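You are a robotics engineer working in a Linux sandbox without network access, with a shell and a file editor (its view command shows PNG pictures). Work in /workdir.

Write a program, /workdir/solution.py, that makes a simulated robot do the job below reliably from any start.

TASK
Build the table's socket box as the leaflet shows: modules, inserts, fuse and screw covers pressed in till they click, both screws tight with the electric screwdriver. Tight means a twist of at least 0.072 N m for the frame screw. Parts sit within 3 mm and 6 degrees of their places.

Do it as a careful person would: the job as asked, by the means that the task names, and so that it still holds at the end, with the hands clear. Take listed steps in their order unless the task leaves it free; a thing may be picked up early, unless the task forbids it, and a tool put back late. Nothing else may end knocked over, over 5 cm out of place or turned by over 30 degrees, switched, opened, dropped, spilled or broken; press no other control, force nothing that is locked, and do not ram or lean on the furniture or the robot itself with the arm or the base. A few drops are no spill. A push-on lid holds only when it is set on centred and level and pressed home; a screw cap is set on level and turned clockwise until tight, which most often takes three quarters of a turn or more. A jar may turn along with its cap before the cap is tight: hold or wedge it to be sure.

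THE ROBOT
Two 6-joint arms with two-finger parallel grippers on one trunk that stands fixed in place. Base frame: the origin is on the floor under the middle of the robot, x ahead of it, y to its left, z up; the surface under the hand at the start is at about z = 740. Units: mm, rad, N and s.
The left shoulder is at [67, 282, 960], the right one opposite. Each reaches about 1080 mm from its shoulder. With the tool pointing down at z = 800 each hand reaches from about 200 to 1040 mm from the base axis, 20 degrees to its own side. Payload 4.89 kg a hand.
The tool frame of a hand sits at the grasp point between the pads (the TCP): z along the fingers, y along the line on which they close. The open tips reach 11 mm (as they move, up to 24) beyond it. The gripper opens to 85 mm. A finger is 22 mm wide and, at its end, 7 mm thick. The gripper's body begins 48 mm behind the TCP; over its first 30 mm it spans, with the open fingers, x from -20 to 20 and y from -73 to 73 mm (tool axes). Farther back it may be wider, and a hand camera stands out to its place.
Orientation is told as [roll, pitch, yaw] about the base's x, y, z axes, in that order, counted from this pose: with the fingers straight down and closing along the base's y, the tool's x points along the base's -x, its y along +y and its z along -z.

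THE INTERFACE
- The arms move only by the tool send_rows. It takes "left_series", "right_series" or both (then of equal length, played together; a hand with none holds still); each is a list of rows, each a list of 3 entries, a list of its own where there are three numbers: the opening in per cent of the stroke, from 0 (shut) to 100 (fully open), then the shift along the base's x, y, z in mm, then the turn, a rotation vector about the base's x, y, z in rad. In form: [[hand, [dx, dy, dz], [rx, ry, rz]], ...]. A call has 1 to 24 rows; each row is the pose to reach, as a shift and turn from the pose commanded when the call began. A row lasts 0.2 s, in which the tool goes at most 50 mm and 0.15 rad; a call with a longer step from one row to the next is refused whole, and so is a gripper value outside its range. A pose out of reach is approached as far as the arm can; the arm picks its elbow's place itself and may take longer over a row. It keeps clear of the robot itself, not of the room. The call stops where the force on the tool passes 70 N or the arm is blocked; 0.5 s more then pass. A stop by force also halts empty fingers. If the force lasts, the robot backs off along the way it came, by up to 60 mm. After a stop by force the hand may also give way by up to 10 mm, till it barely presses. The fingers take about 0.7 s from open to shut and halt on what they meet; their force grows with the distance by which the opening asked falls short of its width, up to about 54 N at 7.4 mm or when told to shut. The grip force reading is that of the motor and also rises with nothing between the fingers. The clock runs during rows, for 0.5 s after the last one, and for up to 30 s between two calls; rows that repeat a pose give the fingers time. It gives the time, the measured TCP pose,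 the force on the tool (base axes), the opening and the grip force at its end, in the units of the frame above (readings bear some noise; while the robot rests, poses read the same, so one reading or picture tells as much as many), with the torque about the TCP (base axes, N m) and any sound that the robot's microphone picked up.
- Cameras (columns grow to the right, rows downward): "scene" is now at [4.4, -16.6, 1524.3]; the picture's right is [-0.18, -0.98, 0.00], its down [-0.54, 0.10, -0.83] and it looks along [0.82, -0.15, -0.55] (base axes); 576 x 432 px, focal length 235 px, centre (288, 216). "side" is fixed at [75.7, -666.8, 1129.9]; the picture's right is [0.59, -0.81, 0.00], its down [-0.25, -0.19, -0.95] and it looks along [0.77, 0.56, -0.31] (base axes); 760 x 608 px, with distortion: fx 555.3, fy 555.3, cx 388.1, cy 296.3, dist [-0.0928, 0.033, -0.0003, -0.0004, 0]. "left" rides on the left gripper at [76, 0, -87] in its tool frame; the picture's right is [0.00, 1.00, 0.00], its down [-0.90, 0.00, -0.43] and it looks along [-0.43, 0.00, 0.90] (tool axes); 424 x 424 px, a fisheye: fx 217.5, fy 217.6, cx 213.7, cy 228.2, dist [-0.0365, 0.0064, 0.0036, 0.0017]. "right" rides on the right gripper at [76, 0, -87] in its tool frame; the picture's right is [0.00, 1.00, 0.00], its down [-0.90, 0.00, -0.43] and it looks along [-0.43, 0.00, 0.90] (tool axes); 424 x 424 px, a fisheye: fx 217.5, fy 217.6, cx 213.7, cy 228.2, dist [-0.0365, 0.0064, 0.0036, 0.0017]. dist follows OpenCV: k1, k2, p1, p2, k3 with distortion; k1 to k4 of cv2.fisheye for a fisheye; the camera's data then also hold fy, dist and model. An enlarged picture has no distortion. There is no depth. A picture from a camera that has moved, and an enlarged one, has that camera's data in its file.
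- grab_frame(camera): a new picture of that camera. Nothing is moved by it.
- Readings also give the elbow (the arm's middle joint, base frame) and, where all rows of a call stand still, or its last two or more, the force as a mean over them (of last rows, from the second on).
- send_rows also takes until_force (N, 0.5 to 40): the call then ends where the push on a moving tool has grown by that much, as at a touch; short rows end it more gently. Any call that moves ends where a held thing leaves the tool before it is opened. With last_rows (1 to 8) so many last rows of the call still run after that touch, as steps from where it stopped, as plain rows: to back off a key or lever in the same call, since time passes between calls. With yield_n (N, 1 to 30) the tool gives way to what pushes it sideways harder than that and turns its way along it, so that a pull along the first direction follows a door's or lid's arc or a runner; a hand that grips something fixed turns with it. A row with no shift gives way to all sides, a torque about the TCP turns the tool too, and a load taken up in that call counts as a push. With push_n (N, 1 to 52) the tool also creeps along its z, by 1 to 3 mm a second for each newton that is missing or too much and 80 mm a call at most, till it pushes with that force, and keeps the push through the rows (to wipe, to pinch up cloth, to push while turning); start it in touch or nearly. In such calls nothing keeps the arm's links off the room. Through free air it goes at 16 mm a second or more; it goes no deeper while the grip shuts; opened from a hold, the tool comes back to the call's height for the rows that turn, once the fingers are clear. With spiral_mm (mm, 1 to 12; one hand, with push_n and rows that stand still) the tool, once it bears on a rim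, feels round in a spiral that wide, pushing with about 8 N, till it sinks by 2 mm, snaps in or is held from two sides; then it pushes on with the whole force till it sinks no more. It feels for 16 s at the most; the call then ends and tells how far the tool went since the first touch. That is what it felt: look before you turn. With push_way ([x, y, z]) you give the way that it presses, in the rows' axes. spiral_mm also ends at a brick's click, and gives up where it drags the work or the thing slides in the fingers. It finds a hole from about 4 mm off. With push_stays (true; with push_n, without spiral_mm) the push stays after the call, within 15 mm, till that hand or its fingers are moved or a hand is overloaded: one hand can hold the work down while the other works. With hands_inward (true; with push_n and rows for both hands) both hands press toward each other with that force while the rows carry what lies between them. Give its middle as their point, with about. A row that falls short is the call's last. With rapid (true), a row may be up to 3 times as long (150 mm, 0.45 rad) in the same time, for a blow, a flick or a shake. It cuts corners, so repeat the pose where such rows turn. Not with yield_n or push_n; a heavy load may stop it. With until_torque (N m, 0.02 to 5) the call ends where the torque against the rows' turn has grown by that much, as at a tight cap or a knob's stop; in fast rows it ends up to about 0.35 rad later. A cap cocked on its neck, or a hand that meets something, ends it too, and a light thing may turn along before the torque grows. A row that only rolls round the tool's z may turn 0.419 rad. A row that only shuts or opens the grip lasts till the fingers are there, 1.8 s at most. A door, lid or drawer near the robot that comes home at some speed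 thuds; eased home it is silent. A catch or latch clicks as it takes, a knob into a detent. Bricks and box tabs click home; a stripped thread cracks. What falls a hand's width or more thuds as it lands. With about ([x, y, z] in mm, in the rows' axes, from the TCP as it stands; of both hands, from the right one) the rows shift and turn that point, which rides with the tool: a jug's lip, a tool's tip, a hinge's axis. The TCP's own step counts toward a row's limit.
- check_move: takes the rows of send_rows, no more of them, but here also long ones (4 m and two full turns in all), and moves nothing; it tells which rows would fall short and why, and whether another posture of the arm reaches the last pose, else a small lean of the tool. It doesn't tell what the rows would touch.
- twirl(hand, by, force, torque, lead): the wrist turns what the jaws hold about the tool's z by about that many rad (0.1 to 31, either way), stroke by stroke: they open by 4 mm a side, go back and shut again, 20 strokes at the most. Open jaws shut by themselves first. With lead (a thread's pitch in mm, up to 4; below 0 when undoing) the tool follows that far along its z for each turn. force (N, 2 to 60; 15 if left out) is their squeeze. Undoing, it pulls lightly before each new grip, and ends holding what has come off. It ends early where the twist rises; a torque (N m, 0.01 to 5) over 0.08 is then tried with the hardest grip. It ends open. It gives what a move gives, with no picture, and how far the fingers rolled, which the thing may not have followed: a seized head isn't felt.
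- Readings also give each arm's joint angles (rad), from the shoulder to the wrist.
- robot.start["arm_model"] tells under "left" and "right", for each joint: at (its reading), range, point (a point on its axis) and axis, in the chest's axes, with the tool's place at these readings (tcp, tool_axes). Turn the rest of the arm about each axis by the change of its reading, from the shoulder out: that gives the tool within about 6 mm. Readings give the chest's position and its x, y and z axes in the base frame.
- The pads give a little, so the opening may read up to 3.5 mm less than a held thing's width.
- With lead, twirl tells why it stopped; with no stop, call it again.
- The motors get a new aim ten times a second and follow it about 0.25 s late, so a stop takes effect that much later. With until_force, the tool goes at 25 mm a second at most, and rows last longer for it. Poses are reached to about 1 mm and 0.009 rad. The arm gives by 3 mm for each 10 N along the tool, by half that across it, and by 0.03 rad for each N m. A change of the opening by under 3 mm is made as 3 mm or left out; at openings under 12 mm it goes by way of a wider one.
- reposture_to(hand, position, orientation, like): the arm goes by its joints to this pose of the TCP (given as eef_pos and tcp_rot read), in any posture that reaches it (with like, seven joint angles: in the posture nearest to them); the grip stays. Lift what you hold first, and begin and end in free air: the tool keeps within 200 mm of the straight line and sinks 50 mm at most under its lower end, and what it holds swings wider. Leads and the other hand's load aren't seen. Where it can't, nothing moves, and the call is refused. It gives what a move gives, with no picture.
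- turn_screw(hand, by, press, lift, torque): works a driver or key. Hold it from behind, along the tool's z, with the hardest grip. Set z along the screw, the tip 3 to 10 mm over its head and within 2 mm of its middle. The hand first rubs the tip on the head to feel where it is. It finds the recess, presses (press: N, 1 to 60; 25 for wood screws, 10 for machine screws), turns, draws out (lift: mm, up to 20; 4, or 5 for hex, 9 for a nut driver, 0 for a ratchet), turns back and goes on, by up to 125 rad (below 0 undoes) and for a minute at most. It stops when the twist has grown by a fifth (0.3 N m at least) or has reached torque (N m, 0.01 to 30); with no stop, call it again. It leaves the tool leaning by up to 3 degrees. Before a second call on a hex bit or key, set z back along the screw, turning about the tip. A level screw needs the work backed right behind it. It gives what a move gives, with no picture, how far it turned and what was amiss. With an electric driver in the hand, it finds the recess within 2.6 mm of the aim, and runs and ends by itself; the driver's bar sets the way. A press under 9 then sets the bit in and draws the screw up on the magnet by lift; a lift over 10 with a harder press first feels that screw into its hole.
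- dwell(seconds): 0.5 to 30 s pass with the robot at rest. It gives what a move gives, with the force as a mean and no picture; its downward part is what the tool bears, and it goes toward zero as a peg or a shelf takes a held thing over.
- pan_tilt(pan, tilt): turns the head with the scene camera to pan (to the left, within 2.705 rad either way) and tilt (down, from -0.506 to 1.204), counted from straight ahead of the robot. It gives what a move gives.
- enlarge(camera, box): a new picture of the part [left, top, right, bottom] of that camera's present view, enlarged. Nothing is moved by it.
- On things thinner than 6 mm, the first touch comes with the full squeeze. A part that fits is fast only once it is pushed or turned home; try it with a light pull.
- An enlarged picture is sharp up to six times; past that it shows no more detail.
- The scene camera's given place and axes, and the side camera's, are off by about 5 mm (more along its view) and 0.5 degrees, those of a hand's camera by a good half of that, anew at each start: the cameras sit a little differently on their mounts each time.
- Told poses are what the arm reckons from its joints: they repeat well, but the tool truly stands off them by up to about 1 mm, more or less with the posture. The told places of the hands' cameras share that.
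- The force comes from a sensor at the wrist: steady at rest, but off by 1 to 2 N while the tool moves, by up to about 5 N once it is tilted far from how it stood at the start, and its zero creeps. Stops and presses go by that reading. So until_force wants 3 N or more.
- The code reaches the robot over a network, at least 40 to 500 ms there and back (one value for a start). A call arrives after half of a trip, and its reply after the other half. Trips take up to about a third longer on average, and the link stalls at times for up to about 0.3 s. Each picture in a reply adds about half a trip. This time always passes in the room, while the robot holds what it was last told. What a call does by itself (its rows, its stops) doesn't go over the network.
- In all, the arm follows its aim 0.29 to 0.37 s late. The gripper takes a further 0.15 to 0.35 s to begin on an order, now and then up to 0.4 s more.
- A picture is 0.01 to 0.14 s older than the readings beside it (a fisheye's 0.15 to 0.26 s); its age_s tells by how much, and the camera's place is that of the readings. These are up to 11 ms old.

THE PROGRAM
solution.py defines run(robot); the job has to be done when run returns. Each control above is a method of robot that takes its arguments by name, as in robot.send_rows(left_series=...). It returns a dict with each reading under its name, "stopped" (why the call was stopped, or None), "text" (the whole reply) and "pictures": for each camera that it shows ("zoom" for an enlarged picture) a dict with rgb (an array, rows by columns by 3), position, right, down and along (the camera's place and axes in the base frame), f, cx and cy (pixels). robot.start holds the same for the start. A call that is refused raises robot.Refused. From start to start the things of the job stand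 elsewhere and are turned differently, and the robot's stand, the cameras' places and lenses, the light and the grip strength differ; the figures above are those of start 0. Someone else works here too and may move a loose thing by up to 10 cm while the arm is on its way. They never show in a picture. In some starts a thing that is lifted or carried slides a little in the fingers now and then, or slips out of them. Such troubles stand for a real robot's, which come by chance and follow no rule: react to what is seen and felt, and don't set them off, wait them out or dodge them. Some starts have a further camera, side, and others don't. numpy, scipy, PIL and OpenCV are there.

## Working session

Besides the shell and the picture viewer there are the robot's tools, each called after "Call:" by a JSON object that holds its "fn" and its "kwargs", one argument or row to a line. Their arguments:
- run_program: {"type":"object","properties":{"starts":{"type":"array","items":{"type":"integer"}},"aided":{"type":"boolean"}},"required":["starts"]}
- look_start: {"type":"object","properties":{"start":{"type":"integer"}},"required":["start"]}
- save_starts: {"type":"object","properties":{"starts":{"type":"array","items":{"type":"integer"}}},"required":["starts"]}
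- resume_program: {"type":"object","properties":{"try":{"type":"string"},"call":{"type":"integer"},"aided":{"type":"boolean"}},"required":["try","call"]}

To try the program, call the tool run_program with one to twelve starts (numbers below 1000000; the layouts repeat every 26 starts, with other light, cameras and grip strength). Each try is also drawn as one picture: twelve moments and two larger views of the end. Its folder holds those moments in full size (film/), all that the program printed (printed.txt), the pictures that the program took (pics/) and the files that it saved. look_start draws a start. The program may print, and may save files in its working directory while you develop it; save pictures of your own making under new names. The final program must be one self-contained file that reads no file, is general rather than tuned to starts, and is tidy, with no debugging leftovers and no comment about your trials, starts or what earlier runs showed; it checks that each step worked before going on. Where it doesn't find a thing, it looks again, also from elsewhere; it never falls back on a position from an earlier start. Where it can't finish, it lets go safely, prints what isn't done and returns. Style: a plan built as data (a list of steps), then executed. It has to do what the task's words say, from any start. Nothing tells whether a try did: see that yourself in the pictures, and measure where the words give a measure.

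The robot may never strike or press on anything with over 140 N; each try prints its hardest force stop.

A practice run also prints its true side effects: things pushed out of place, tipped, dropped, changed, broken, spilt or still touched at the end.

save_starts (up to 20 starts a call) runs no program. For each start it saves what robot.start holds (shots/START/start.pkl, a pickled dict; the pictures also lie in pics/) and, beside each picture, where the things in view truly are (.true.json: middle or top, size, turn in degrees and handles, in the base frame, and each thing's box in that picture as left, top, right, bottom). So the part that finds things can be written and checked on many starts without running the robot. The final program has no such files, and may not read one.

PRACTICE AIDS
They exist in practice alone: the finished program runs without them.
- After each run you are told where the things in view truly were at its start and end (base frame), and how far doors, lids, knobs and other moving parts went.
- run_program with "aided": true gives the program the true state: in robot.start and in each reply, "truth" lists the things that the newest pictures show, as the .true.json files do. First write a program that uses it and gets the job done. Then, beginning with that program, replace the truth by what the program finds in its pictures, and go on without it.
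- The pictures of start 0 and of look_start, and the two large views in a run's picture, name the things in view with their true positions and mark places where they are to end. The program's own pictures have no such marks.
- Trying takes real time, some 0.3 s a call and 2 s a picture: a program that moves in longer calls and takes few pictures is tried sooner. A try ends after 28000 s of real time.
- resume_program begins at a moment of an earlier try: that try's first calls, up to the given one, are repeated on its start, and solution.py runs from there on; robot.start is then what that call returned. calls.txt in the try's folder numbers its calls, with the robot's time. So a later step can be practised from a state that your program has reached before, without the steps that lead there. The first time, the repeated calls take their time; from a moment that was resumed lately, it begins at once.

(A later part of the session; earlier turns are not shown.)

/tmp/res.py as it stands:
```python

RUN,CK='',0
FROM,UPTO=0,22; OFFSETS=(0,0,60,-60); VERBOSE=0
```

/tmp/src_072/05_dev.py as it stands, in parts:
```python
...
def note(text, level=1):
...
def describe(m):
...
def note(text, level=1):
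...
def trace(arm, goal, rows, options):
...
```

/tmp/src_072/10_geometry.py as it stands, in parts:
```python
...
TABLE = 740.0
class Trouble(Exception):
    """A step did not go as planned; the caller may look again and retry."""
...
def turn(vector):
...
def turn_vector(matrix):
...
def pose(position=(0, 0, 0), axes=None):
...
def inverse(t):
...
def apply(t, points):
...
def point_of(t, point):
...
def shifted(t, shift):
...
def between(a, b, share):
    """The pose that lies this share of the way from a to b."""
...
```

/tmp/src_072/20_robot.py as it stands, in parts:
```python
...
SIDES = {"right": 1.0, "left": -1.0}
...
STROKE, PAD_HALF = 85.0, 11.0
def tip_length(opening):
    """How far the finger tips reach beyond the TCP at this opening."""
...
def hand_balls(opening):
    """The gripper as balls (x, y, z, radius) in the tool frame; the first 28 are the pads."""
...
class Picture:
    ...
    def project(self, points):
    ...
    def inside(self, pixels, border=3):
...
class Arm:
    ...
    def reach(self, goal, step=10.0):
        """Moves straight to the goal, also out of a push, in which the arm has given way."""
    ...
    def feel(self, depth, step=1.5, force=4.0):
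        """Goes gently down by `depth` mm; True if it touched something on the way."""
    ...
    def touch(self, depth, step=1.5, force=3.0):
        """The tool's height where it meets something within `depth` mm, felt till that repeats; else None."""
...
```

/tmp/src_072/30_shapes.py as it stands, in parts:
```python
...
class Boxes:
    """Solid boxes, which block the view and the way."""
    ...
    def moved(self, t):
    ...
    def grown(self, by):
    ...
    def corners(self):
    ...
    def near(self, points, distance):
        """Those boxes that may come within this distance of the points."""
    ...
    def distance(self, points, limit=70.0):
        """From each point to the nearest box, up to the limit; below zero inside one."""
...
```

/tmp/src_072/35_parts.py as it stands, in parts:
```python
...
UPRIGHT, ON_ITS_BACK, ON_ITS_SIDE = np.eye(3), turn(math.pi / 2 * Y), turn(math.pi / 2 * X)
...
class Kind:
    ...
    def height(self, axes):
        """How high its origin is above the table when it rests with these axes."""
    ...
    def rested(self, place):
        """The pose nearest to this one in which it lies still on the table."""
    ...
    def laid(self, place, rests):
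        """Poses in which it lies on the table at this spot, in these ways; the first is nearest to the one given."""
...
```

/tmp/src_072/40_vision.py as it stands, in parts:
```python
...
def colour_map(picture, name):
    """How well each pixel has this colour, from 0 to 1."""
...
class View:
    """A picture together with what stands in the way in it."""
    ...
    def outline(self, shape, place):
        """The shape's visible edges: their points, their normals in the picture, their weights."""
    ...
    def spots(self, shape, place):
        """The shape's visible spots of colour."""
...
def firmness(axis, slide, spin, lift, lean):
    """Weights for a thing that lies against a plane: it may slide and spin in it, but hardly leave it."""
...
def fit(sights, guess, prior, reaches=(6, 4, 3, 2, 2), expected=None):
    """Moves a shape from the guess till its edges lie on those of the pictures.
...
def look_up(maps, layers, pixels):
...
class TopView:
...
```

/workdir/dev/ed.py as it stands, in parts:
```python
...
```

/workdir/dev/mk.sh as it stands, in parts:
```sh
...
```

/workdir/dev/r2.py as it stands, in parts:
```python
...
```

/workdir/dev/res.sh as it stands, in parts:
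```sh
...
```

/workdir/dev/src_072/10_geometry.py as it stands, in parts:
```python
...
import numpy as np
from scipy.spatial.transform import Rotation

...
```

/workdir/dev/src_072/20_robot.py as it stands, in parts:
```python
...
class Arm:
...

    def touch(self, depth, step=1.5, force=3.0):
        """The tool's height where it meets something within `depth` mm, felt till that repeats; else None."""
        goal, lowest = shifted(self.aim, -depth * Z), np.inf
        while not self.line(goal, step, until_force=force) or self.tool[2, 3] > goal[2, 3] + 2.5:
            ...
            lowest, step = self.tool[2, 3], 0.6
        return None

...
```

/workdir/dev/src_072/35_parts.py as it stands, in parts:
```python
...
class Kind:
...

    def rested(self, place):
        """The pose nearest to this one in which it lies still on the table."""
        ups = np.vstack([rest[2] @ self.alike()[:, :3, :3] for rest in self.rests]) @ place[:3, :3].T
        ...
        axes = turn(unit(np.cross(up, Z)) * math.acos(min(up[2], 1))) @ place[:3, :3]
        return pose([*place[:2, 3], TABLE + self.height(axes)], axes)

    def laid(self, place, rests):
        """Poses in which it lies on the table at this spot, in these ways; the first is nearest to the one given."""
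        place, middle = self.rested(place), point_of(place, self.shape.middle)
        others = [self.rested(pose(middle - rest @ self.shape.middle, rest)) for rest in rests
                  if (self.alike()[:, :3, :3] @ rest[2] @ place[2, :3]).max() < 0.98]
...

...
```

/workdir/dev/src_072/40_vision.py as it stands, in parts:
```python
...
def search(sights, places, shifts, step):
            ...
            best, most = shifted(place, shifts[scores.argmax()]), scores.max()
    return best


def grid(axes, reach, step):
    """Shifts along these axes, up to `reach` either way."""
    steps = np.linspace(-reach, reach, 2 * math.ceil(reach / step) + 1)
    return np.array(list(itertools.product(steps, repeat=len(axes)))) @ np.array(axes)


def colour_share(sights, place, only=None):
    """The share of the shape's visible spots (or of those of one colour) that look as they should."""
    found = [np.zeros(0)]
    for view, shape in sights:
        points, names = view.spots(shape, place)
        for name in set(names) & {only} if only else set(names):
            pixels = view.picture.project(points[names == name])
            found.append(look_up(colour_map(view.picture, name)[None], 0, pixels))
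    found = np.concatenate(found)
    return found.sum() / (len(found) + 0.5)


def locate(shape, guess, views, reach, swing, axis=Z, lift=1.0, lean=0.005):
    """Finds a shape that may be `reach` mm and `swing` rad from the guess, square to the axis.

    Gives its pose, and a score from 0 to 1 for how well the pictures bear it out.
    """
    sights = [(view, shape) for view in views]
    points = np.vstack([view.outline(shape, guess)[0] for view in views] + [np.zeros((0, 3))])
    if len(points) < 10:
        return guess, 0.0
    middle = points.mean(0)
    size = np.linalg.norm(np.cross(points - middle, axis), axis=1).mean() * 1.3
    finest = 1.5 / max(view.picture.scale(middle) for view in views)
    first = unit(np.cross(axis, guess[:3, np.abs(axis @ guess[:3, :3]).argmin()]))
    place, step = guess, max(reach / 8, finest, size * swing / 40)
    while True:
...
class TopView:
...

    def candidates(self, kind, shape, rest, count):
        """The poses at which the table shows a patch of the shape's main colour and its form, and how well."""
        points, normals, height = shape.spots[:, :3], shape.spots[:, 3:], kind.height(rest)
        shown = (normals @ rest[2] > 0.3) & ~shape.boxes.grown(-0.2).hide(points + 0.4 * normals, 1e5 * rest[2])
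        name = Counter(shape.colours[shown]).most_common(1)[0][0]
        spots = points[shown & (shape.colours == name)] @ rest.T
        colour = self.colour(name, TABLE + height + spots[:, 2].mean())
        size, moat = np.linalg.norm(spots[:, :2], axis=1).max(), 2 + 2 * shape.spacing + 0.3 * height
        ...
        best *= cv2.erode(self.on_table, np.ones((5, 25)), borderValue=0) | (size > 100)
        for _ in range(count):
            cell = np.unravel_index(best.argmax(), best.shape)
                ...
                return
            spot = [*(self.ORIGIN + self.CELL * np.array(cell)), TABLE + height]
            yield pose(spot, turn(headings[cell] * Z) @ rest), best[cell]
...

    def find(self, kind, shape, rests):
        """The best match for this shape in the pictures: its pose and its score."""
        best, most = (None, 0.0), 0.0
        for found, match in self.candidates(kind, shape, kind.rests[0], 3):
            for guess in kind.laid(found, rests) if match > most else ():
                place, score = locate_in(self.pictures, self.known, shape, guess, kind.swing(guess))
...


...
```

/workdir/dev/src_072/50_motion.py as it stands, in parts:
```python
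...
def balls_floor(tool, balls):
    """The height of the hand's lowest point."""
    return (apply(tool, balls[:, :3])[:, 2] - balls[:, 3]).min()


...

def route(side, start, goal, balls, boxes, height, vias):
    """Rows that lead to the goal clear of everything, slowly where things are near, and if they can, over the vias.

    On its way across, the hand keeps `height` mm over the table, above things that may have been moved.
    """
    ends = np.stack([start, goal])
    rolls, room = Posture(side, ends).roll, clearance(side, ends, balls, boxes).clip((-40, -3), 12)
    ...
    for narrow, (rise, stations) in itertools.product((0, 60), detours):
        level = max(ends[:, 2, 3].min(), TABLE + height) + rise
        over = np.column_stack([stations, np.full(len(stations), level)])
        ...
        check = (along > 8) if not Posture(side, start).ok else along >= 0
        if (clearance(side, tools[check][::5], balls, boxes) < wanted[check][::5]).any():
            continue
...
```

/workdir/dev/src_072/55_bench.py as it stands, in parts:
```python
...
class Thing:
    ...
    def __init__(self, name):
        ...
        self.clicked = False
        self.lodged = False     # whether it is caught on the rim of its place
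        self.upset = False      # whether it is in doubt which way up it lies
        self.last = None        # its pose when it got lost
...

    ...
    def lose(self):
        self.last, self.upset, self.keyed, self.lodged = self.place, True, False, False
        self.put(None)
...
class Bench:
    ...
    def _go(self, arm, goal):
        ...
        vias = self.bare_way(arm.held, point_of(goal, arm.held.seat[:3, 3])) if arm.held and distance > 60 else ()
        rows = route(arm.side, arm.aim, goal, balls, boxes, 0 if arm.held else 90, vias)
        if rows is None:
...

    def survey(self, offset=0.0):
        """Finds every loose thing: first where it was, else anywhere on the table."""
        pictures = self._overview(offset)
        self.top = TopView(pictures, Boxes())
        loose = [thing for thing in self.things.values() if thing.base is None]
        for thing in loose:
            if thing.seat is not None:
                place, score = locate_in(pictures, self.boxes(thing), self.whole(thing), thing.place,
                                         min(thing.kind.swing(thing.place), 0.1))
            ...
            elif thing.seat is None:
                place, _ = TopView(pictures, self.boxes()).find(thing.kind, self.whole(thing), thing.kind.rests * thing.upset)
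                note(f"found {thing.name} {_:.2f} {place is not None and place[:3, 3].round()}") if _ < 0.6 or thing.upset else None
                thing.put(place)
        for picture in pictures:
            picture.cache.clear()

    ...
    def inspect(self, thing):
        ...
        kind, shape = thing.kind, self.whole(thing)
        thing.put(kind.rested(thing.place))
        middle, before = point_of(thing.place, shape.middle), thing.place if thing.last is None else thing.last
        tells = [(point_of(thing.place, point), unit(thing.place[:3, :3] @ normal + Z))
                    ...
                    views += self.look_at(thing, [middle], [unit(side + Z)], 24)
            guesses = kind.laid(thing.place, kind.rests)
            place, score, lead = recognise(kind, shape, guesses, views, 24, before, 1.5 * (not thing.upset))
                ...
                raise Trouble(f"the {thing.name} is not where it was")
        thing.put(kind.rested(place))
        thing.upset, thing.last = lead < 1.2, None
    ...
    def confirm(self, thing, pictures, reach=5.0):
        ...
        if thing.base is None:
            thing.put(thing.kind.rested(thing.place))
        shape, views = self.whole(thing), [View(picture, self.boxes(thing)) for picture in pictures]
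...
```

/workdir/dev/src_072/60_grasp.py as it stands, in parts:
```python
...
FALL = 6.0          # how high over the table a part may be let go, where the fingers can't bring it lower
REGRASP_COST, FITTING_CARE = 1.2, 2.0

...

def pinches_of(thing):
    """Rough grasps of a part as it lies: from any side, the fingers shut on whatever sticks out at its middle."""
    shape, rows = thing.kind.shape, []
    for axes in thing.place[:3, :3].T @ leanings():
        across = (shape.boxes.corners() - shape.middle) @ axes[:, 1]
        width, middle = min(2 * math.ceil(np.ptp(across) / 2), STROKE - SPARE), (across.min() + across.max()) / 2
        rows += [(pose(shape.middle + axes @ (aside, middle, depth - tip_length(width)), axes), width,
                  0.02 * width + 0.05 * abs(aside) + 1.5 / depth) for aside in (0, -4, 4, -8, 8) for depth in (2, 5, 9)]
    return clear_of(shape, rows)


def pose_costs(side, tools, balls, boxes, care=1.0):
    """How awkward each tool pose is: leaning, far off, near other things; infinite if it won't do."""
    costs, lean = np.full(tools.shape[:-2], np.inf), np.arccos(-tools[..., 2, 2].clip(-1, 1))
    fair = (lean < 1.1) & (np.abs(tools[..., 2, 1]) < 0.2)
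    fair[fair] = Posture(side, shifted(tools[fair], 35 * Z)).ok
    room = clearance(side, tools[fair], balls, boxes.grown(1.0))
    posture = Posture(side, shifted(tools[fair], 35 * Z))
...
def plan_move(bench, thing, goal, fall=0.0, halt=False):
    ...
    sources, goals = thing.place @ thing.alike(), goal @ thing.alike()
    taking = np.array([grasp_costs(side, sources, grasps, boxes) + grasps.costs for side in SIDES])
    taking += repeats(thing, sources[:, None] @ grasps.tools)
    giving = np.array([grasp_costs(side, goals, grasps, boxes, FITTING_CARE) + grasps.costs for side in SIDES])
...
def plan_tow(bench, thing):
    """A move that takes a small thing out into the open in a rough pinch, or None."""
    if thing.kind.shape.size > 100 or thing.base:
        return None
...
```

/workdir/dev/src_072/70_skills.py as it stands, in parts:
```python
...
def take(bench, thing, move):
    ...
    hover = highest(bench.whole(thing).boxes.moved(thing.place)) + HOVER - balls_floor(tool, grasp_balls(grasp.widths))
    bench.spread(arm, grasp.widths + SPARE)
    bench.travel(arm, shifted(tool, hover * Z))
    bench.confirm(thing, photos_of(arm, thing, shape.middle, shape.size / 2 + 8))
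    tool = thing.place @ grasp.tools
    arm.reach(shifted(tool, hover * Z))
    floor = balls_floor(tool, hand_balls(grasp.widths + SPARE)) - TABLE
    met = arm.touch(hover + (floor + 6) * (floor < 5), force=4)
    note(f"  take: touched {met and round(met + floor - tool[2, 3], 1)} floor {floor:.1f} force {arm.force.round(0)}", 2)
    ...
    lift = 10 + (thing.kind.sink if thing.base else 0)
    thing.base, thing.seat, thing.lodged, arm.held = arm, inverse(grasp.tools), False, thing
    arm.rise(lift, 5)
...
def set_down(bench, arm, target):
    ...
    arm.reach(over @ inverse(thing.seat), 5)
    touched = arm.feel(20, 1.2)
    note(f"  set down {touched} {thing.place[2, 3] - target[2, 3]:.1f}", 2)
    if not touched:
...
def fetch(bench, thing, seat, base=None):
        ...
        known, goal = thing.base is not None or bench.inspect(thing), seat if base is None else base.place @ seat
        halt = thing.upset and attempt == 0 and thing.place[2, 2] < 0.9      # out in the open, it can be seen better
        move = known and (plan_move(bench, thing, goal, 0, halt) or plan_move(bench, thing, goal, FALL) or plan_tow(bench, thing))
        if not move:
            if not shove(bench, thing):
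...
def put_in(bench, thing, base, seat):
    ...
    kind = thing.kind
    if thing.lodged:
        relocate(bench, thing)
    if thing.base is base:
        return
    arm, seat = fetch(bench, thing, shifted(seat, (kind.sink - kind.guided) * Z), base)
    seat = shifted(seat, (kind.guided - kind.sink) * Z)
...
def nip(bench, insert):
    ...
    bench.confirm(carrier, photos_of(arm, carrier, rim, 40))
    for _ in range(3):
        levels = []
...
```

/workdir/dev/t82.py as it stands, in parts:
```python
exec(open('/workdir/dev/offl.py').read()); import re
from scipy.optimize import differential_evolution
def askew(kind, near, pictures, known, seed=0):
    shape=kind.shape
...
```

```bash
cd /workdir; cat > /tmp/e.py <<'E'
exec(open('/workdir/dev/ed.py').read())
# low carrying
sub('50','''    return (apply(tool, balls[:, :3])[:, 2] - balls[:, 3]).min()''','''    return (apply(tool, balls[:, :3])[..., 2] - balls[:, 3]).min(-1)''')
sub('50','''def route(side, start, goal, balls, boxes, height, vias):
    """Rows that lead to the goal clear of everything, slowly where things are near, and if they can, over the vias.

    On its way across, the hand keeps `height` mm over the table, above things that may have been moved.
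    """
''','''def strides(tools):
    """The shifts and the angles from each of these poses to the next."""
    turns = turn_vector(tools[1:, :3, :3] @ tools[:-1, :3, :3].swapaxes(1, 2))
    return np.diff(tools[:, :3, 3], axis=0), np.linalg.norm(turns, axis=1)


def lowered(side, tools, balls, boxes):
    """The same way, but no higher than it has to be: what falls from low down does not bounce far."""
    room, free = np.zeros(len(tools)), np.pad(np.ones(len(tools) - 2, bool), 1)
    for drop in range(5, 150, 5):
        free &= balls_floor(tools, balls) - drop > TABLE + 22
        free[free] = clearance(side, shifted(tools[free], -drop * Z), balls, boxes) > 12
        room[free] = drop
    shifts, angles = strides(tools)
    along = np.pad(np.linalg.norm(shifts[:, :2], axis=1) + 60 * angles, (1, 0)).cumsum()
    heights = (tools[:, 2, 3] - room - 0.8 * np.abs(along[:, None] - along)).max(1)
    return shifted(tools, np.minimum(heights - tools[:, 2, 3], 0)[:, None] * Z)


def paced(side, tools, balls, boxes):
    """Rows along this way, which are shorter where things are near."""
    shifts, angles = strides(tools)
    pace = np.clip(1.2 * clearance(side, tools[1:], balls, boxes), 10, 42)
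    time = np.pad(np.maximum(np.linalg.norm(shifts, axis=1) / pace, angles / 0.115), (1, 0)).cumsum()
    return tools[np.searchsorted(time, np.linspace(0, time[-1], math.ceil(time[-1]) + 1)[1:-1])]


def route(side, start, goal, balls, boxes, laden, vias):
    """Rows that lead to the goal clear of everything, and if they can, over the vias.

    A laden hand keeps low; an empty one keeps above things that may have been moved.
    """
''')
sub('50',"level = max(ends[:, 2, 3].min(), TABLE + height) + rise","level = max(ends[:, 2, 3].min(), TABLE + 90 * (not laden)) + rise")
cut('50','''        if (clearance(side, tools[check][::5]''','''    return None''','''        if all((clearance(side, tools[check][::k], balls, boxes) >= wanted[check][::k]).all() for k in (5, 1)):
            return [*paced(side, lowered(side, tools, balls, boxes) if laden else tools, balls, boxes), goal, goal]
''')
sub('55',"balls, boxes, 0 if arm.held else 90, vias)","balls, boxes, arm.held is not None, vias)")
# things that lie on others
sub('35','''    def rested(self, place):
        """The pose nearest to this one in which it lies still on the table."""''','''    def rested(self, place, ground=TABLE):
        """The pose nearest to this one in which it lies still on level ground."""''')
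sub('35',"return pose([*place[:2, 3], TABLE + self.height(axes)], axes)","return pose([*place[:2, 3], ground + self.height(axes)], axes)")
sub('35','''    def laid(self, place, rests):
        """Poses in which it lies on the table at this spot, in these ways; the first is nearest to the one given."""
        place, middle = self.rested(place), point_of(place, self.shape.middle)
        others = [self.rested(pose(middle - rest @ self.shape.middle, rest)) for rest in rests''','''    def laid(self, place, rests, ground):
        """Poses in which it lies at this spot, in these ways; the first is nearest to the one given."""
        place, middle = self.rested(place, ground), point_of(place, self.shape.middle)
        others = [self.rested(pose(middle - rest @ self.shape.middle, rest), ground) for rest in rests''')
sub('40',"def candidates(self, kind, shape, rest, count):","def candidates(self, kind, shape, ground):")
sub('40',"        points, normals, height = shape.spots[:, :3], shape.spots[:, 3:], kind.height(rest)\n","        rest = kind.rests[0]\n        points, normals, height = shape.spots[:, :3], shape.spots[:, 3:], kind.height(rest)\n")
sub('40',"colour = self.colour(name, TABLE + height + spots[:, 2].mean())","colour = self.colour(name, ground + height + spots[:, 2].mean())")
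sub('40',"for _ in range(count):","for _ in range(3):")
sub('40',"np.array(cell)), TABLE + height]","np.array(cell)), ground + height]")
sub('40','''    def find(self, kind, shape, rests):
        """The best match for this shape in the pictures: its pose and its score."""''','''    def find(self, kind, shape, rests, ground=TABLE):
        """The best match for this shape in the pictures: its pose and its score."""''')
sub('40',"self.candidates(kind, shape, kind.rests[0], 3)","self.candidates(kind, shape, ground)")
sub('40',"kind.laid(found, rests)","kind.laid(found, rests, ground)")
sub('40','''        return best


def calibrate''','''        return best

    def find_askew(self, kind, near):
        """The best match near this pose for a long, thin thing that leans on another or lies on it: its pose and its score."""
        def places(guesses):
            x, y, lift, yaw, pitch, roll = guesses[..., None]
            axes = turn(yaw * Z) @ kind.rested(near)[:3, :3] @ turn(pitch * Y) @ turn(roll * X)
            lowest = (axes[:, 2] @ shape.boxes.corners().reshape(-1, 3).T).min(1, keepdims=True)
            return pose((near[0, 3] + x) * X + (near[1, 3] + y) * Y + (TABLE - lowest + lift.clip(0)) * Z, axes)

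        def misfits(guesses):
            points, total, count = apply(places(guesses), inner), 0, 0.2
            for picture, likeness in maps:
                pixels = picture.project(points)
                total, count = total + picture.inside(pixels) * look_up(likeness[None], 0, pixels), count + picture.inside(pixels)
            return -(total / count).mean(1)

        shape, maps, fits = kind.shape, [], []
        inner = shape.boxes.grown(-2.2).points(14)[::3]
        for picture, clear in zip(self.pictures, self.clear):
            colour = np.float32(colour_map(picture, shape.colours[-1]))
            close = np.exp(-cv2.distanceTransform(np.uint8(colour * clear < 0.5), cv2.DIST_L2, 3) / 10)
            if picture.inside(picture.project(near[:3, 3]), -250):
                maps.append((picture, np.where(clear, (close + colour) / 2, np.maximum(0.3, 0.8 * colour))))
        sights = [(View(picture, self.known), shape) for picture, _ in maps]
        for roll in (0, 0, 0.5, -0.5, 0.85, -0.85, 1.1, -1.1):
            bounds = [(-110, 110), (-130, 130), (-50, 60), (-0.7, 0.7), (-0.2, 0.2), (roll - 0.2, roll + 0.2)]
            best = differential_evolution(misfits, bounds, popsize=40, maxiter=120, tol=0.001, polish=False,
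                                          vectorized=True, updating="deferred", seed=len(fits)).x
            fits.append(fit(sights, places(best[:, None])[0], firmness(Z, 10, 0.1, 10, 0.2), (10, 8, 6, 4, 3, 2, 2)))
        place, support = max(fits, key=lambda found: found[1])
        return place, math.sqrt(support * colour_share(sights, place))


def calibrate''')
sub('10',"from scipy.spatial","from scipy.optimize import differential_evolution\nfrom scipy.spatial")
sub('55','''        self.lodged = False     # whether it is caught on the rim of its place
''','''        self.ground = TABLE     # the height of what it lies on
        self.lodged = False     # whether it is caught on the rim of its place
''')
sub('55',"self.last, self.upset, self.keyed, self.lodged = self.place, True, False, False","self.last, self.upset, self.keyed, self.lodged, self.ground = self.place, True, False, False, TABLE")
sub('55','''        self.top = TopView(pictures, Boxes())
''','''        self.top = TopView(pictures, Boxes())
        for thing in self.things.values():
            if thing.lodged and thing.upset:
                thing.lose()
''')
cut('55','''                place, _ = TopView(pictures, self.boxes()).find''','''        for picture in pictures:
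            picture.cache.clear()''','''                self._find(thing, pictures)
''')
sub('55','''    def survey(self, offset=0.0):''','''    def _find(self, thing, pictures):
        """Looks for a thing all over the table. One that has fallen may also have come to rest on another."""
        kind, shape, boxes = thing.kind, self.whole(thing), self.boxes()
        top = TopView(pictures, boxes)
        place, score = top.find(kind, shape, kind.rests * thing.upset)
        note(f"found {thing.name} {score:.2f} {place is not None and place[:3, 3].round()}") if score < 0.6 or thing.upset else None
        thing.put(place)
        if thing.upset and thing.name == "frame" and score < 0.75:
            place, other = top.find_askew(kind, thing.last)
            note(f"found askew {other:.2f} {place[:3, 3].round()} {place[2, :3].round(2)}")
            if other > max(score, kind.seen) and place[2, 3] > TABLE + 8:
                thing.put(place, self["housing"])
                thing.lodged, thing.upset = True, False
        elif thing.upset and shape.size < 35:
            place, other = TopView(pictures, self.boxes(*self.movable())).find(kind, shape, kind.rests, TABLE + 48)
            column = [(*place[:2, 3], z) for z in np.arange(TABLE + 20, TABLE + 70) if other > score]
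            ground = max((point[2] - 2.5 for point in column if boxes.distance(np.array(point)) < 3), default=None)
            note(f"found aloft {other:.2f} {place is not None and place[:3, 3].round()} {ground}")
            if ground:
                thing.seat, thing.ground = kind.rested(place, ground), ground

    def survey(self, offset=0.0):''')
sub('55',"        thing.put(kind.rested(thing.place))\n","        thing.put(kind.rested(thing.place, thing.ground))\n")
sub('55',"kind.laid(thing.place, kind.rests)","kind.laid(thing.place, kind.rests, thing.ground)")
sub('55',"thing.put(kind.rested(place))","thing.put(kind.rested(place, thing.ground))")
sub('55',"thing.put(thing.kind.rested(thing.place))","thing.put(thing.kind.rested(thing.place, thing.ground))")
# grasps of a thing that leans
sub('60',"(np.abs(tools[..., 2, 1]) < 0.2)","(np.abs(tools[..., 2, 1]) < 0.2 / min(care, 1))")
sub('60',"REGRASP_COST, FITTING_CARE = 1.2, 2.0","REGRASP_COST, FITTING_CARE, FREEING_CARE = 1.2, 2.0, 0.2")
sub('60',"    taking = np.array([grasp_costs(side, sources, grasps, boxes) + grasps.costs for side in SIDES])\n","    care = FREEING_CARE if thing.lodged else 1.0\n    taking = np.array([grasp_costs(side, sources, grasps, boxes, care) + grasps.costs for side in SIDES])\n")
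sub('20','''    def touch(self, depth, step=1.5, force=3.0):''','''    def touch(self, depth, step=1.5, force=3.0, up=Z):''')
sub('20',"goal, lowest = shifted(self.aim, -depth * Z), np.inf","goal, lowest = shifted(self.aim, -depth * up), np.inf")
sub('70','''    bench.spread(arm, grasp.widths + SPARE)
    bench.travel(arm, shifted(tool, hover * Z))
''','''    up = (Z - tool[2, 1] * tool[:3, 1]) / (1 - tool[2, 1] ** 2)        # along the pads
    bench.spread(arm, grasp.widths + SPARE)
    bench.travel(arm, shifted(tool, hover * up))
''')
sub('70',"    arm.reach(shifted(tool, hover * Z))\n    floor","    arm.reach(shifted(tool, hover * up))\n    floor")
sub('70',"(floor < 5), force=4)","(floor < 5), force=4, up=up)")
sub('70',"thing.base, thing.seat, thing.lodged, arm.held = arm, inverse(grasp.tools), False, thing","thing.base, thing.seat, thing.lodged, thing.ground, arm.held = arm, inverse(grasp.tools), False, TABLE, thing")
sub('70','''        move = known and (plan_move(bench, thing, goal, 0, halt) or plan_move(bench, thing, goal, FALL) or plan_tow(bench, thing))
''','''        move = (known and (plan_move(bench, thing, goal, 0, halt) or plan_move(bench, thing, goal, FALL))
                or (known or thing.ground > TABLE) and plan_tow(bench, thing))
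''')
sub('70','''    if thing.lodged:
        relocate(bench, thing)
''','''    if thing.lodged:
        thing.upset = True
        if not relocate(bench, thing):
            raise Trouble(f"no hand gets the {thing.name} off the {base.name}")
''')
E
python3 /tmp/e.py; cat > dev/t83.py <<'E'
exec(open('/workdir/dev/offl.py').read()); import re
run='072_start78'
b=state(run,int(re.findall(r'ck (\d+) end',open(f'runs/{run}/trace.txt').read())[0]))
P=[saved(run,n,b.arms['right'],85) for n in (753,755,757,759,761,763)]+[saved(run,n,b.arms['left'],85) for n in (767,769,771,773,775,777)]
fr=b['frame']; t=time.time(); print(fr.kind.shape.colours[-1])
b._find(fr,P); print(time.time()-t, fr.lodged)
views=[View(p,b.boxes(fr)) for p in P]; views=[v for v in views if len(v.outline(fr.kind.shape,fr.place)[0])>60]
print([round(colour_share([(v,fr.kind.shape)],fr.place),2) for v in views])
fr.upset=True
m=plan_move(b,fr,pose([720,0,745.5],turn(1.6*Z)),0,True); print(m and describe(m), m and (fr.place@m.grasp.tools))
sheet([draw(v,fr.kind.shape,fr.place,k=1,gamma=.7) for v in views],3)
E
python3 dev/t83.py
```

```text
black
found frame 0.00 False
found askew 0.58 [872.  22. 764.] [0.   0.77 0.63]
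18.396623611450195 True
[np.float64(0.37), np.float64(0.19), np.float64(0.29), np.float64(0.89), np.float64(0.59), np.float64(0.45)]
None None
```

View /workdir/pics/m.png

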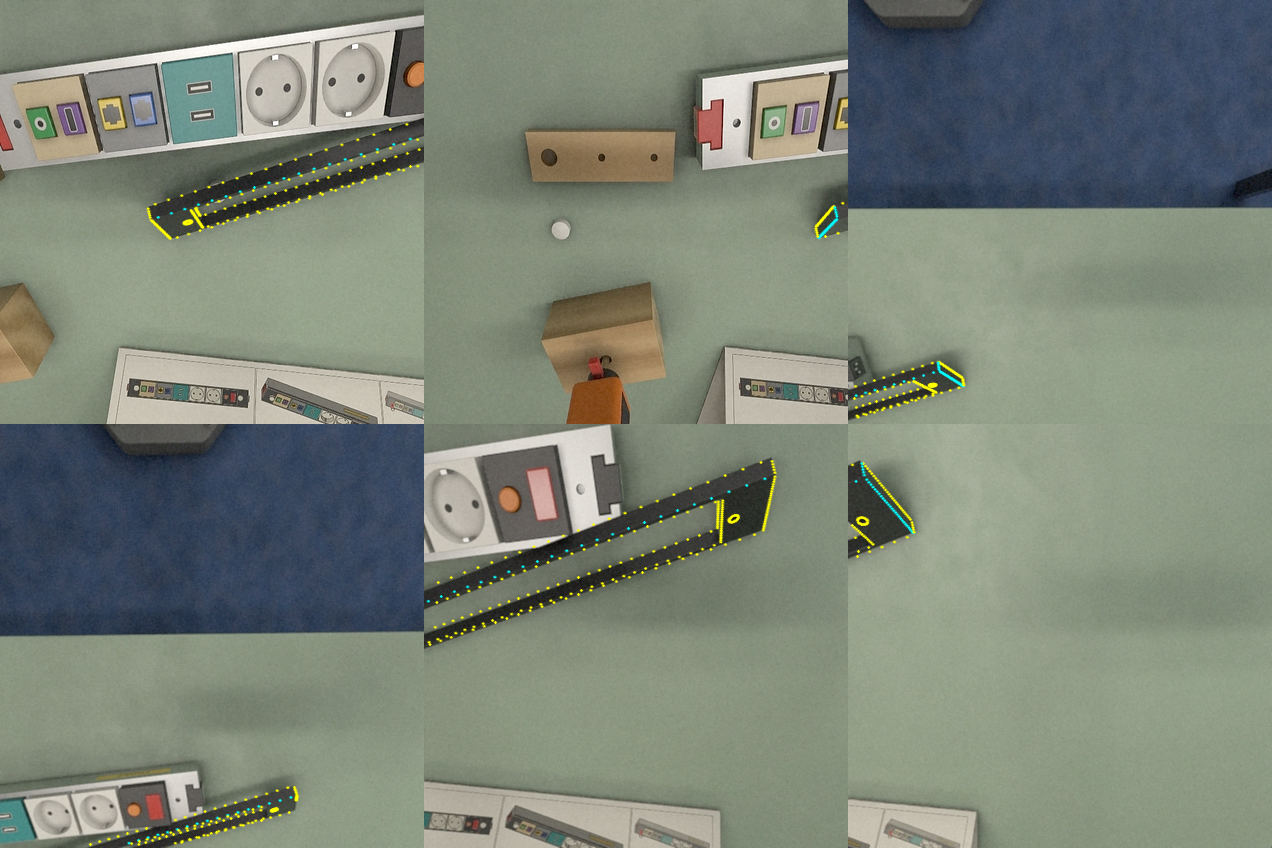

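```bash
cd /workdir; cat > /tmp/e.py <<'E'
exec(open('/workdir/dev/ed.py').read())
sub('60',"(np.abs(tools[..., 2, 1]) < 0.2 / min(care, 1))","(np.abs(tools[..., 2, 1]) < 0.2)")
sub('60',"REGRASP_COST, FITTING_CARE, FREEING_CARE = 1.2, 2.0, 0.2","REGRASP_COST, FITTING_CARE = 1.2, 2.0")
sub('60',"    care = FREEING_CARE if thing.lodged else 1.0\n    taking = np.array([grasp_costs(side, sources, grasps, boxes, care) + grasps.costs for side in SIDES])\n","    taking = np.array([grasp_costs(side, sources, grasps, boxes) + grasps.costs for side in SIDES])\n")
sub('20','''    def touch(self, depth, step=1.5, force=3.0, up=Z):''','''    def touch(self, depth, step=1.5, force=3.0):''')
sub('20',"goal, lowest = shifted(self.aim, -depth * up), np.inf","goal, lowest = shifted(self.aim, -depth * Z), np.inf")
sub('70','''    up = (Z - tool[2, 1] * tool[:3, 1]) / (1 - tool[2, 1] ** 2)        # along the pads
''','')
sub('70',"hover * up","hover * Z",0)
sub('70',"force=4, up=up)","force=4)")
cut('60','def pinches_of','def pose_costs','''def pinches_of(thing):
    """Rough grasps of a part as it lies: from any side, the fingers shut on whatever sticks out at its middle.

    A long part is pinched at its holds.
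    """
    shape, rows = thing.kind.shape, []
    spans = [(hold.low - hold.width / 2 * hold.closing, hold.high + hold.width / 2 * hold.closing) for hold in thing.kind.holds]
    bulks = [(shape.middle, shape.boxes)] if shape.size < 100 else [(np.mean(span, 0), Boxes.between(*span)) for span in spans]
    for (centre, bulk), axes in itertools.product(bulks, thing.place[:3, :3].T @ leanings()):
        across = (bulk.corners() - centre) @ axes[:, 1]
        width, middle = min(2 * math.ceil(np.ptp(across) / 2), STROKE - SPARE), (across.min() + across.max()) / 2
        rows += [(pose(centre + axes @ (aside, middle, depth - tip_length(width)), axes), width,
                  0.02 * width + 0.05 * abs(aside) + 1.5 / depth) for aside in (0, -4, 4, -8, 8) for depth in (2, 5, 9)]
    return clear_of(shape, rows)


''')
sub('60','''    """A move that takes a small thing out into the open in a rough pinch, or None."""
    if thing.kind.shape.size > 100 or thing.base:''','''    """A move that takes a small or a lodged thing out into the open in a rough pinch, or None."""
    if not thing.lodged and (thing.kind.shape.size > 100 or thing.base):''')
sub('70','''    if thing.lodged:
        thing.upset = True
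        if not relocate(bench, thing):
            raise Trouble(f"no hand gets the {thing.name} off the {base.name}")
    if thing.base is base:
        return
''','''    if thing.base is base and not thing.lodged:
        return
    thing.upset |= thing.lodged
''')
sub('70',"halt = thing.upset and attempt == 0 and thing.place[2, 2] < 0.9      # out in the open, it can be seen better","halt = thing.upset and attempt == 0 and (thing.lodged or thing.place[2, 2] < 0.9)     # to see it better in the open")
sub('70',"    touched = arm.feel(20, 1.2)\n","    touched = arm.feel(balls_floor(arm.tool, hand_balls(round(arm.opening))) - TABLE + 6, 1.2)\n")
sub('40','''        place, support = max(fits, key=lambda found: found[1])
        return place, math.sqrt(support * colour_share(sights, place))''','''        return max(fits, key=lambda found: found[1])''')
sub('40','''or lies on it: its pose and its score."""''','''or lies on it: its pose and support."""''')
sub('55','''            place, other = top.find_askew(kind, thing.last)
            note(f"found askew {other:.2f}''','''            place, support = top.find_askew(kind, thing.last)
            note(f"found askew {support:.2f}''')
sub('55',"if other > max(score, kind.seen) and place[2, 3] > TABLE + 8:","if support > kind.seen and place[2, 3] > TABLE + 9:")
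sub('55','if thing.upset and thing.name == "frame" and score < 0.75:','if thing.last is not None and thing.name == "frame" and score < 0.75:')
E
python3 /tmp/e.py; sed -i 's/^m=plan_move.*/t=time.time(); m=plan_move(b,fr,b["housing"].place@pose([0,0,25.5]),0,True) or plan_tow(b,fr); print(m and describe(m), m and (fr.place@m.grasp.tools), m.target, time.time()-t)/' dev/t83.py; python3 dev/t83.py; grep -n 'ck .* end' runs/072_start78/trace.txt; grep -n -B3 -A3 '^75[0-3] ' runs/072_start78/calls.txt | head -20
```

```text
black
found frame 0.00 False
found askew 0.70 [872.  22. 764.] [0.   0.77 0.63]
17.517199993133545 True
[np.float64(0.37), np.float64(0.19), np.float64(0.29), np.float64(0.89), np.float64(0.59), np.float64(0.45)]
l w24 0>0 c1.0 via [718.   8.] z1 [[ -0.97  -0.26  -0.   860.32]
 [ -0.26   0.97   0.    75.79]
 [ -0.    -0.    -1.   779.31]
 [  0.     0.     0.     1.  ]] [[ -0.06  -0.63   0.77 718.  ]
 [  1.    -0.04   0.04   8.  ]
 [  0.     0.77   0.63 771.88]
 [  0.     0.     0.     1.  ]] 3.1238441467285156
906:ck 778 end
747-747 1500.7 s enlarge
748-748 1508.4 s send_rows
749-749 1509.5 s send_rows
750:750 1512.7 s send_rows
751:751 1515.2 s send_rows
752:752 1515.5 s enlarge
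753:753 1517.5 s send_rows
754-754 1517.6 s enlarge
755-755 1519.5 s send_rows
756-756 1519.6 s enlarge
```

```bash
cd /workdir; cat > /tmp/e.py <<'E'
exec(open('/workdir/dev/ed.py').read())
cut('60','def pinches_of','def pose_costs','''def pinches_of(thing):
    """Rough grasps of a part as it lies: from any side, the fingers shut on whatever sticks out at its middle.

    A long part is pinched by one of its bars.
    """
    shape, rows = thing.kind.shape, []
    bars = [(box[:3, 3], Boxes(box, half)) for box, half in zip(shape.boxes.poses, shape.boxes.halves)]
    ways = thing.place[:3, :3].T @ laid_along(thing, [UPRIGHT], [0])[0] @ leanings()
    for (centre, bulk), axes in itertools.product(bars if shape.size > 100 else [(shape.middle, shape.boxes)], ways):
        across = (bulk.corners() - centre) @ axes[:, 1]
        width, middle = min(2 * math.ceil(np.ptp(across) / 2), STROKE - SPARE), (across.min() + across.max()) / 2
        rows += [(pose(centre + axes @ (aside, middle, depth - tip_length(width)), axes), width,
                  0.02 * (width + abs(centre[0])) + 0.05 * abs(aside) + 1.5 / depth)
                 for aside in (0, -4, 4, -8, 8) for depth in (2, 5, 9)]
    return clear_of(shape, rows)


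''')
E
python3 /tmp/e.py; python3 dev/t83.py | tail -8;  awk '/ck .* 14 fit in the frame/{f=1} f' runs/072_start78/trace.txt | grep -c '^      '; sed -n 655,700p runs/072_start78/calls.txt | tr '\n' ';'
```

```text
[np.float64(0.37), np.float64(0.19), np.float64(0.29), np.float64(0.89), np.float64(0.59), np.float64(0.45)]
l w77 0>0 c2.1 via [718.   8.] z1 [[ -0.73   0.69  -0.   856.77]
 [  0.69   0.73   0.    17.33]
 [ -0.     0.    -1.   792.89]
 [  0.     0.     0.     1.  ]] [[ -0.06  -0.63   0.77 718.  ]
 [  1.    -0.04   0.04   8.  ]
 [  0.     0.77   0.63 771.88]
 [  0.     0.     0.     1.  ]] 3.785529851913452
84
655 1368.0 s send_rows;656 1368.1 s enlarge;657 1368.2 s enlarge;658 1369.8 s send_rows;659 1373.2 s send_rows;660 1374.9 s send_rows;661 1376.0 s send_rows;662 1377.3 s send_rows;663 1378.7 s send_rows;664 1381.2 s send_rows;665 1384.9 s send_rows;666 1385.0 s enlarge;667 1385.1 s enlarge;668 1386.3 s send_rows;669 1389.4 s send_rows;670 1390.7 s send_rows;671 1392.2 s send_rows;672 1394.8 s send_rows;673 1396.2 s send_rows;674 1396.3 s enlarge;675 1396.4 s enlarge;676 1396.5 s enlarge;677 1400.0 s send_rows;678 1402.3 s send_rows;679 1405.2 s send_rows;680 1405.2 s enlarge;681 1405.3 s enlarge;682 1407.0 s send_rows;683 1410.8 s send_rows;684 1412.6 s send_rows;685 1413.7 s send_rows;686 1415.9 s send_rows;687 1417.2 s send_rows;688 1419.6 s send_rows;689 1420.8 s send_rows;690 1421.7 s send_rows;691 1423.2 s send_rows;692 1424.9 s send_rows;693 1428.9 s send_rows;694 1431.4 s send_rows;695 1431.5 s enlarge;696 1433.5 s send_rows;697 1433.6 s enlarge;698 1435.5 s send_rows;699 1435.6 s enlarge;700 1437.4 s send_rows;
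```

```bash
cd /workdir; cat > /tmp/e.py <<'E'
exec(open('/workdir/dev/ed.py').read())
cut('60','def pinches_of','def pose_costs','''def pinches_of(thing):
    """Rough grasps of a part as it lies: from any side, the fingers shut on whatever sticks out at its middle.

    A long part is pinched anywhere along one of its bars.
    """
    shape, rows = thing.kind.shape, []
    bars = [(point_of(box, x * X), Boxes(box, half)) for box, half in zip(shape.boxes.poses, shape.boxes.halves)
            for x in range(-100, 101, 25) if half[0] > 100]
    ways = thing.place[:3, :3].T @ laid_along(thing, [UPRIGHT], [0])[0] @ leanings()
    for (centre, bulk), axes in itertools.product(bars or [(shape.middle, shape.boxes)], ways):
        across = (bulk.corners() - centre) @ axes[:, 1]
        width, middle = 2 * math.ceil(np.ptp(across) / 2), (across.min() + across.max()) / 2
        rows += [(pose(centre + axes @ (aside, middle, depth - tip_length(width)), axes), width,
                  0.02 * (width + abs(centre[0])) + 0.05 * abs(aside) + 1.5 / depth)
                 for aside in (0, -4, 4, -8, 8) for depth in (2, 5, 9) if width <= STROKE - SPARE]
    return clear_of(shape, rows)


''')
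E
python3 /tmp/e.py; python3 dev/t83.py | tail -8; python3 - <<'E'
import re
L=open('/workdir/runs/072_start78/trace.txt').read().split('\n')
i=[k for k,l in enumerate(L) if 'left the tool' in l or 'the held th' in l][-1]
print(i); print('\n'.join(l[:90] for l in L[i:i+6]))
E
grep -n enlarge runs/072_start78/calls.txt | sed -n '/^6[6-9]\|^70/p' | cut -d: -f1 | tr '\n' ' '
```

```text
[np.float64(0.37), np.float64(0.19), np.float64(0.29), np.float64(0.89), np.float64(0.59), np.float64(0.45)]
r w12 15>15 c2.3 via [718.   8.] z1 [[ -0.28   0.96  -0.07 879.57]
 [  0.92   0.29   0.25 -58.41]
 [  0.26   0.    -0.97 798.55]
 [  0.     0.     0.     1.  ]] [[  0.06   0.63  -0.77 718.  ]
 [ -1.     0.04  -0.04   8.  ]
 [  0.     0.77   0.63 771.88]
 [  0.     0.     0.     1.  ]] 2.6308507919311523
846
      l n8 d[ -35.2 -166.7   70. ] at [8.314e+02 3.000e-01 8.415e+02] err [ 3.4  17.41  0.
      r n2 d[0. 0. 0.] at [ 459.8 -449.8 1050. ] err [-0.24  0.14 -0.02] [3. 2. 0.] F[-1. 
      l n1 d[0. 0. 0.] at [8.314e+02 5.000e-01 8.413e+02] err [ 0.   0.2 -0.2] [-0.  2.  0
      l n4 d[ 0.  0. 30.] at [8.316e+02 7.000e-01 8.717e+02] err [0.2 0.3 0.3] [ 0. -1. -0
      r n1 d[0. 0. 0.] at [ 459.8 -449.9 1050. ] err [-0.2   0.02 -0.02] [3. 1. 0.] F[-1. 
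      l n16 d[-371.5  449.5  178.5] at [ 459.6  449.8 1049.8] err [-0.4 -0.2 -0.2] [-2. -0
67 666 667 674 675 676 680 681 695 697 699 701 703 705 709 
```

```bash
cd /workdir; sh dev/res.sh dev/r2.py 072_start78 778 "FROM,UPTO=14,22; OFFSETS=(0,0,60,-60); VERBOSE=0"
```

```text
(no output)
```

Call:
{"fn": "resume_program", "kwargs": {
  "try": "runs/072_start78",
  "call": 778,
  "aided": true
}}

```text
start 78: the program ran to its end; ended at 2396 s after 424 calls; force stops 0; side effects: none; picture: runs/073_start78/film.png
truly, at the start (base frame, mm): socket box housing middle [987.0, -77.0, 760.0], turned -95.0 degrees; power inlet middle [835.0, -59.0, 753.0], turned -32.0 degrees; cable grommet middle [756.0, -573.0, 753.0], turned 95.0 degrees; trim frame middle [739.0, -15.0, 745.0], turned 94.0 degrees; switch module middle [884.0, 390.0, 763.0], turned 163.0 degrees; mains module middle [977.0, 240.0, 762.0], turned -78.0 degrees; mains module middle [743.0, 226.0, 762.0], turned 15.0 degrees; charger module middle [861.0, 144.0, 762.0], turned -120.0 degrees; grey jack carrier middle [883.0, 301.0, 762.0], turned 140.0 degrees; beige jack carrier middle [831.0, 57.0, 762.0], turned -72.0 degrees; blue network insert middle [721.0, -269.0, 747.0], turned 81.0 degrees; yellow network insert middle [763.0, -361.0, 747.0], turned 108.0 degrees; purple video insert middle [852.0, -436.0, 747.0], turned -57.0 degrees; green audio insert middle [732.0, -472.0, 747.0], turned -11.0 degrees; fuse carrier middle [738.0, -308.0, 746.0], turned -164.0 degrees; frame screw middle [933.0, -551.0, 743.0], turned 106.0 degrees
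truly, at the end (base frame, mm): socket box housing middle [829.0, -88.0, 760.0], turned -84.0 degrees; power inlet middle [811.0, 85.0, 767.0], turned 96.0 degrees; cable grommet middle [848.0, -260.0, 767.0], turned -83.0 degrees; trim frame middle [829.0, -88.0, 785.0], turned -84.0 degrees; switch module middle [816.0, 34.0, 771.0], turned -84.0 degrees; mains module middle [827.0, -63.0, 770.0], turned -84.0 degrees; mains module middle [821.0, -15.0, 770.0], turned -84.0 degrees; charger module middle [832.0, -112.0, 770.0], turned -84.0 degrees; grey jack carrier middle [837.0, -161.0, 770.0], turned -84.0 degrees; beige jack carrier middle [843.0, -209.0, 770.0], turned -84.0 degrees; blue network insert middle [836.0, -150.0, 782.0], turned -84.0 degrees; yellow network insert middle [838.0, -171.0, 782.0], turned -84.0 degrees; purple video insert middle [841.0, -199.0, 782.0], turned 96.0 degrees; green audio insert middle [844.0, -220.0, 782.0], turned -83.0 degrees; fuse carrier middle [817.0, 23.0, 784.0], turned -158.0 degrees; frame screw middle [846.0, -242.0, 785.0], turned 102.0 degrees
fit in the frame: the frame is not in sight
fit in the cover 1: no hand gets at the cover 1
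fit in the cover 1: no hand gets at the cover 1
fit in the cover 1: no hand gets at the cover 1
fit in the cover 1: no hand gets at the cover 1
FAILED at 20 fit in the cover 1
```

```bash
cd /workdir; grep -v '^      ' runs/073_start78/trace.txt | cut -c1-170 | sed -n '1,32p;/20 fit in the cover 1/,$p'
```

```text
ck 778 14 fit in the frame
found frame 0.00 False
found askew 0.78 [872.  22. 765.] [-0.    0.78  0.63]
frame: r w12 0>0 c2.2 via [718.   8.] z1
  #0 confirm frame 0.65 [-0.3 -1.3 -1.1]
  take: touched None floor 35.0 force [-2.  0.  0.]
  take: width 11.1 force [-1.  0.  0.] seat [-0.4 -0.1  0.4]
  #1 held 0.17 [ 0.  -0.1 -0. ] 0.0 true-est [-9.5 -1.4 17. ] tilt 2/51
  set down True -41.2
  #2 inspect frame 0.93 lead 10.0 [-9.1 -1.3 -0.6] true-est [0.2 0.5 0.1] tilt 0/0
  #3 round frame 0.82 lead 10.0 [-9.3 -1.2 -0.7] true-est [0.4 0.4 0.2] tilt 0/0
frame: r w56 0>0 c0.7
  #17 confirm frame 0.88 [-0.  -0.  -0.3]
  take: touched -0.5 floor 3.6 force [-2.  0.  2.]
  take: width 56.1 force [-1. -0. -0.] seat [ 0.7 -0.5  0.2]
  #18 held 0.82 [ 0.3 -0.1 -0.3] 0.1 true-est [ 0.1  0.2 -0. ] tilt 0/0
  #19 confirm housing 0.84 [ 0.2 -0.1 -0.5]
  line up [-0.08  0.39  0.01] 0.006
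  in: touched False sunk 11.7 of 12.3 force [-2.  1. -1.] 
  press left lean 0: first -0.3, at 20 N -0.4 [-5.  2. 20.] 
  press right lean 0: first -0.2, at 20 N -0.3 [-8. -0. 20.] 
ck 888 15 put in the screw 1
  #20 inspect screw 1 0.57 lead 1.1 [-0.6  0.1  0. ] 
  #21 round screw 1 0.65 lead 3.4 [-0.6  0.1 -0.1] 
screw 1: r w9 -9>-9 c4.0 via [ 814. -328.] z0
  #25 confirm screw 1 0.63 [ 0.5  0.7 -0.1]
  take: touched -0.3 floor 1.8 force [-2.  0.  1.]
  take: width 8.8 force [-2.  1.  0.] seat [ 0.4 -0.3  0. ]
  #26 held 0.53 [-1.8 -0.  -0.9] 0.0 
  set down True 0.6
  #27 inspect screw 1 0.66 lead 2.5 [-1.3  1.7  0.1] 
screw 1: r w9 51>-30 c2.0
ck 1076 20 fit in the cover 1
  #51 inspect cover 1 0.31 lead 0.6 [ 4.4 -4.3  0. ] 
  #52 round cover 1 0.74 lead 1.5 [-2.4 -0.9  0. ] 
  #56 inspect cover 1 0.77 lead 2.4 [-0.6 -1.5 -0. ] 
  #57 inspect cover 1 0.68 lead 7.2 [-8.   0.7 -0. ] 
  #58 round cover 1 0.77 lead 2.9 [-3.8 -2.4  0.3] 
  #62 inspect cover 1 0.76 lead 2.6 [-1.5 -1.3  0.1] 
ck 1202 end
```

```bash
cd /workdir; python3 dev/d.py 073_start78 51,52,53,56,57,62 300; python3 - <<'E'
exec(open('/workdir/dev/offl.py').read())
b=state('073_start78',1202)
for n in ('leaflet','cover 1','cover 2'): print(n,b[n].place[:3,3], b[n].place[:3,0])
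print(b['leaflet'].kind.shape.boxes.moved(b['leaflet'].place).distance(b['cover 1'].place[:3,3]), b.top.inland(b['cover 1'].place[:3,3]))
E
grep -A12 '^def leaflet_shape' src/35_parts.py
```

```text
leaflet [1102.97   -2.47  743.9 ] [-0.14 -0.99 -0.  ]
cover 1 [1136.69  200.14  748.02] [-0. -0. -1.]
cover 2 [ 935.85 -381.2   744.92] [ 0.93  0.36 -0.  ]
0.02603299533268011 89.77005
def leaflet_shape():
    """The lower part of the leaning leaflet; x runs along its foot."""
    back = turn(-0.44 * X)
    sheet = Shape(8.0).edge((-210, 0, 0), (210, 0, 0), -Y, -Y)
    for x in (-210, 210):
        sheet.edge((x, 0, 0), (x, 0, 100), -Y, -Y)
    for x, z in itertools.product(np.linspace(-200, 200, 25), (6, 20, 35)):
        sheet.spot((x, 0, z), -Y, "white")
    shape = Shape(8.0).add(sheet, pose(axes=back)).solid((-212, 0, 29), (212, 60, 297), back)
    return shape.solid((-212, 2, 0), (212, 200, 4)).solid((-212, 12, 0), (212, 200, 25))


def block_shape():
```

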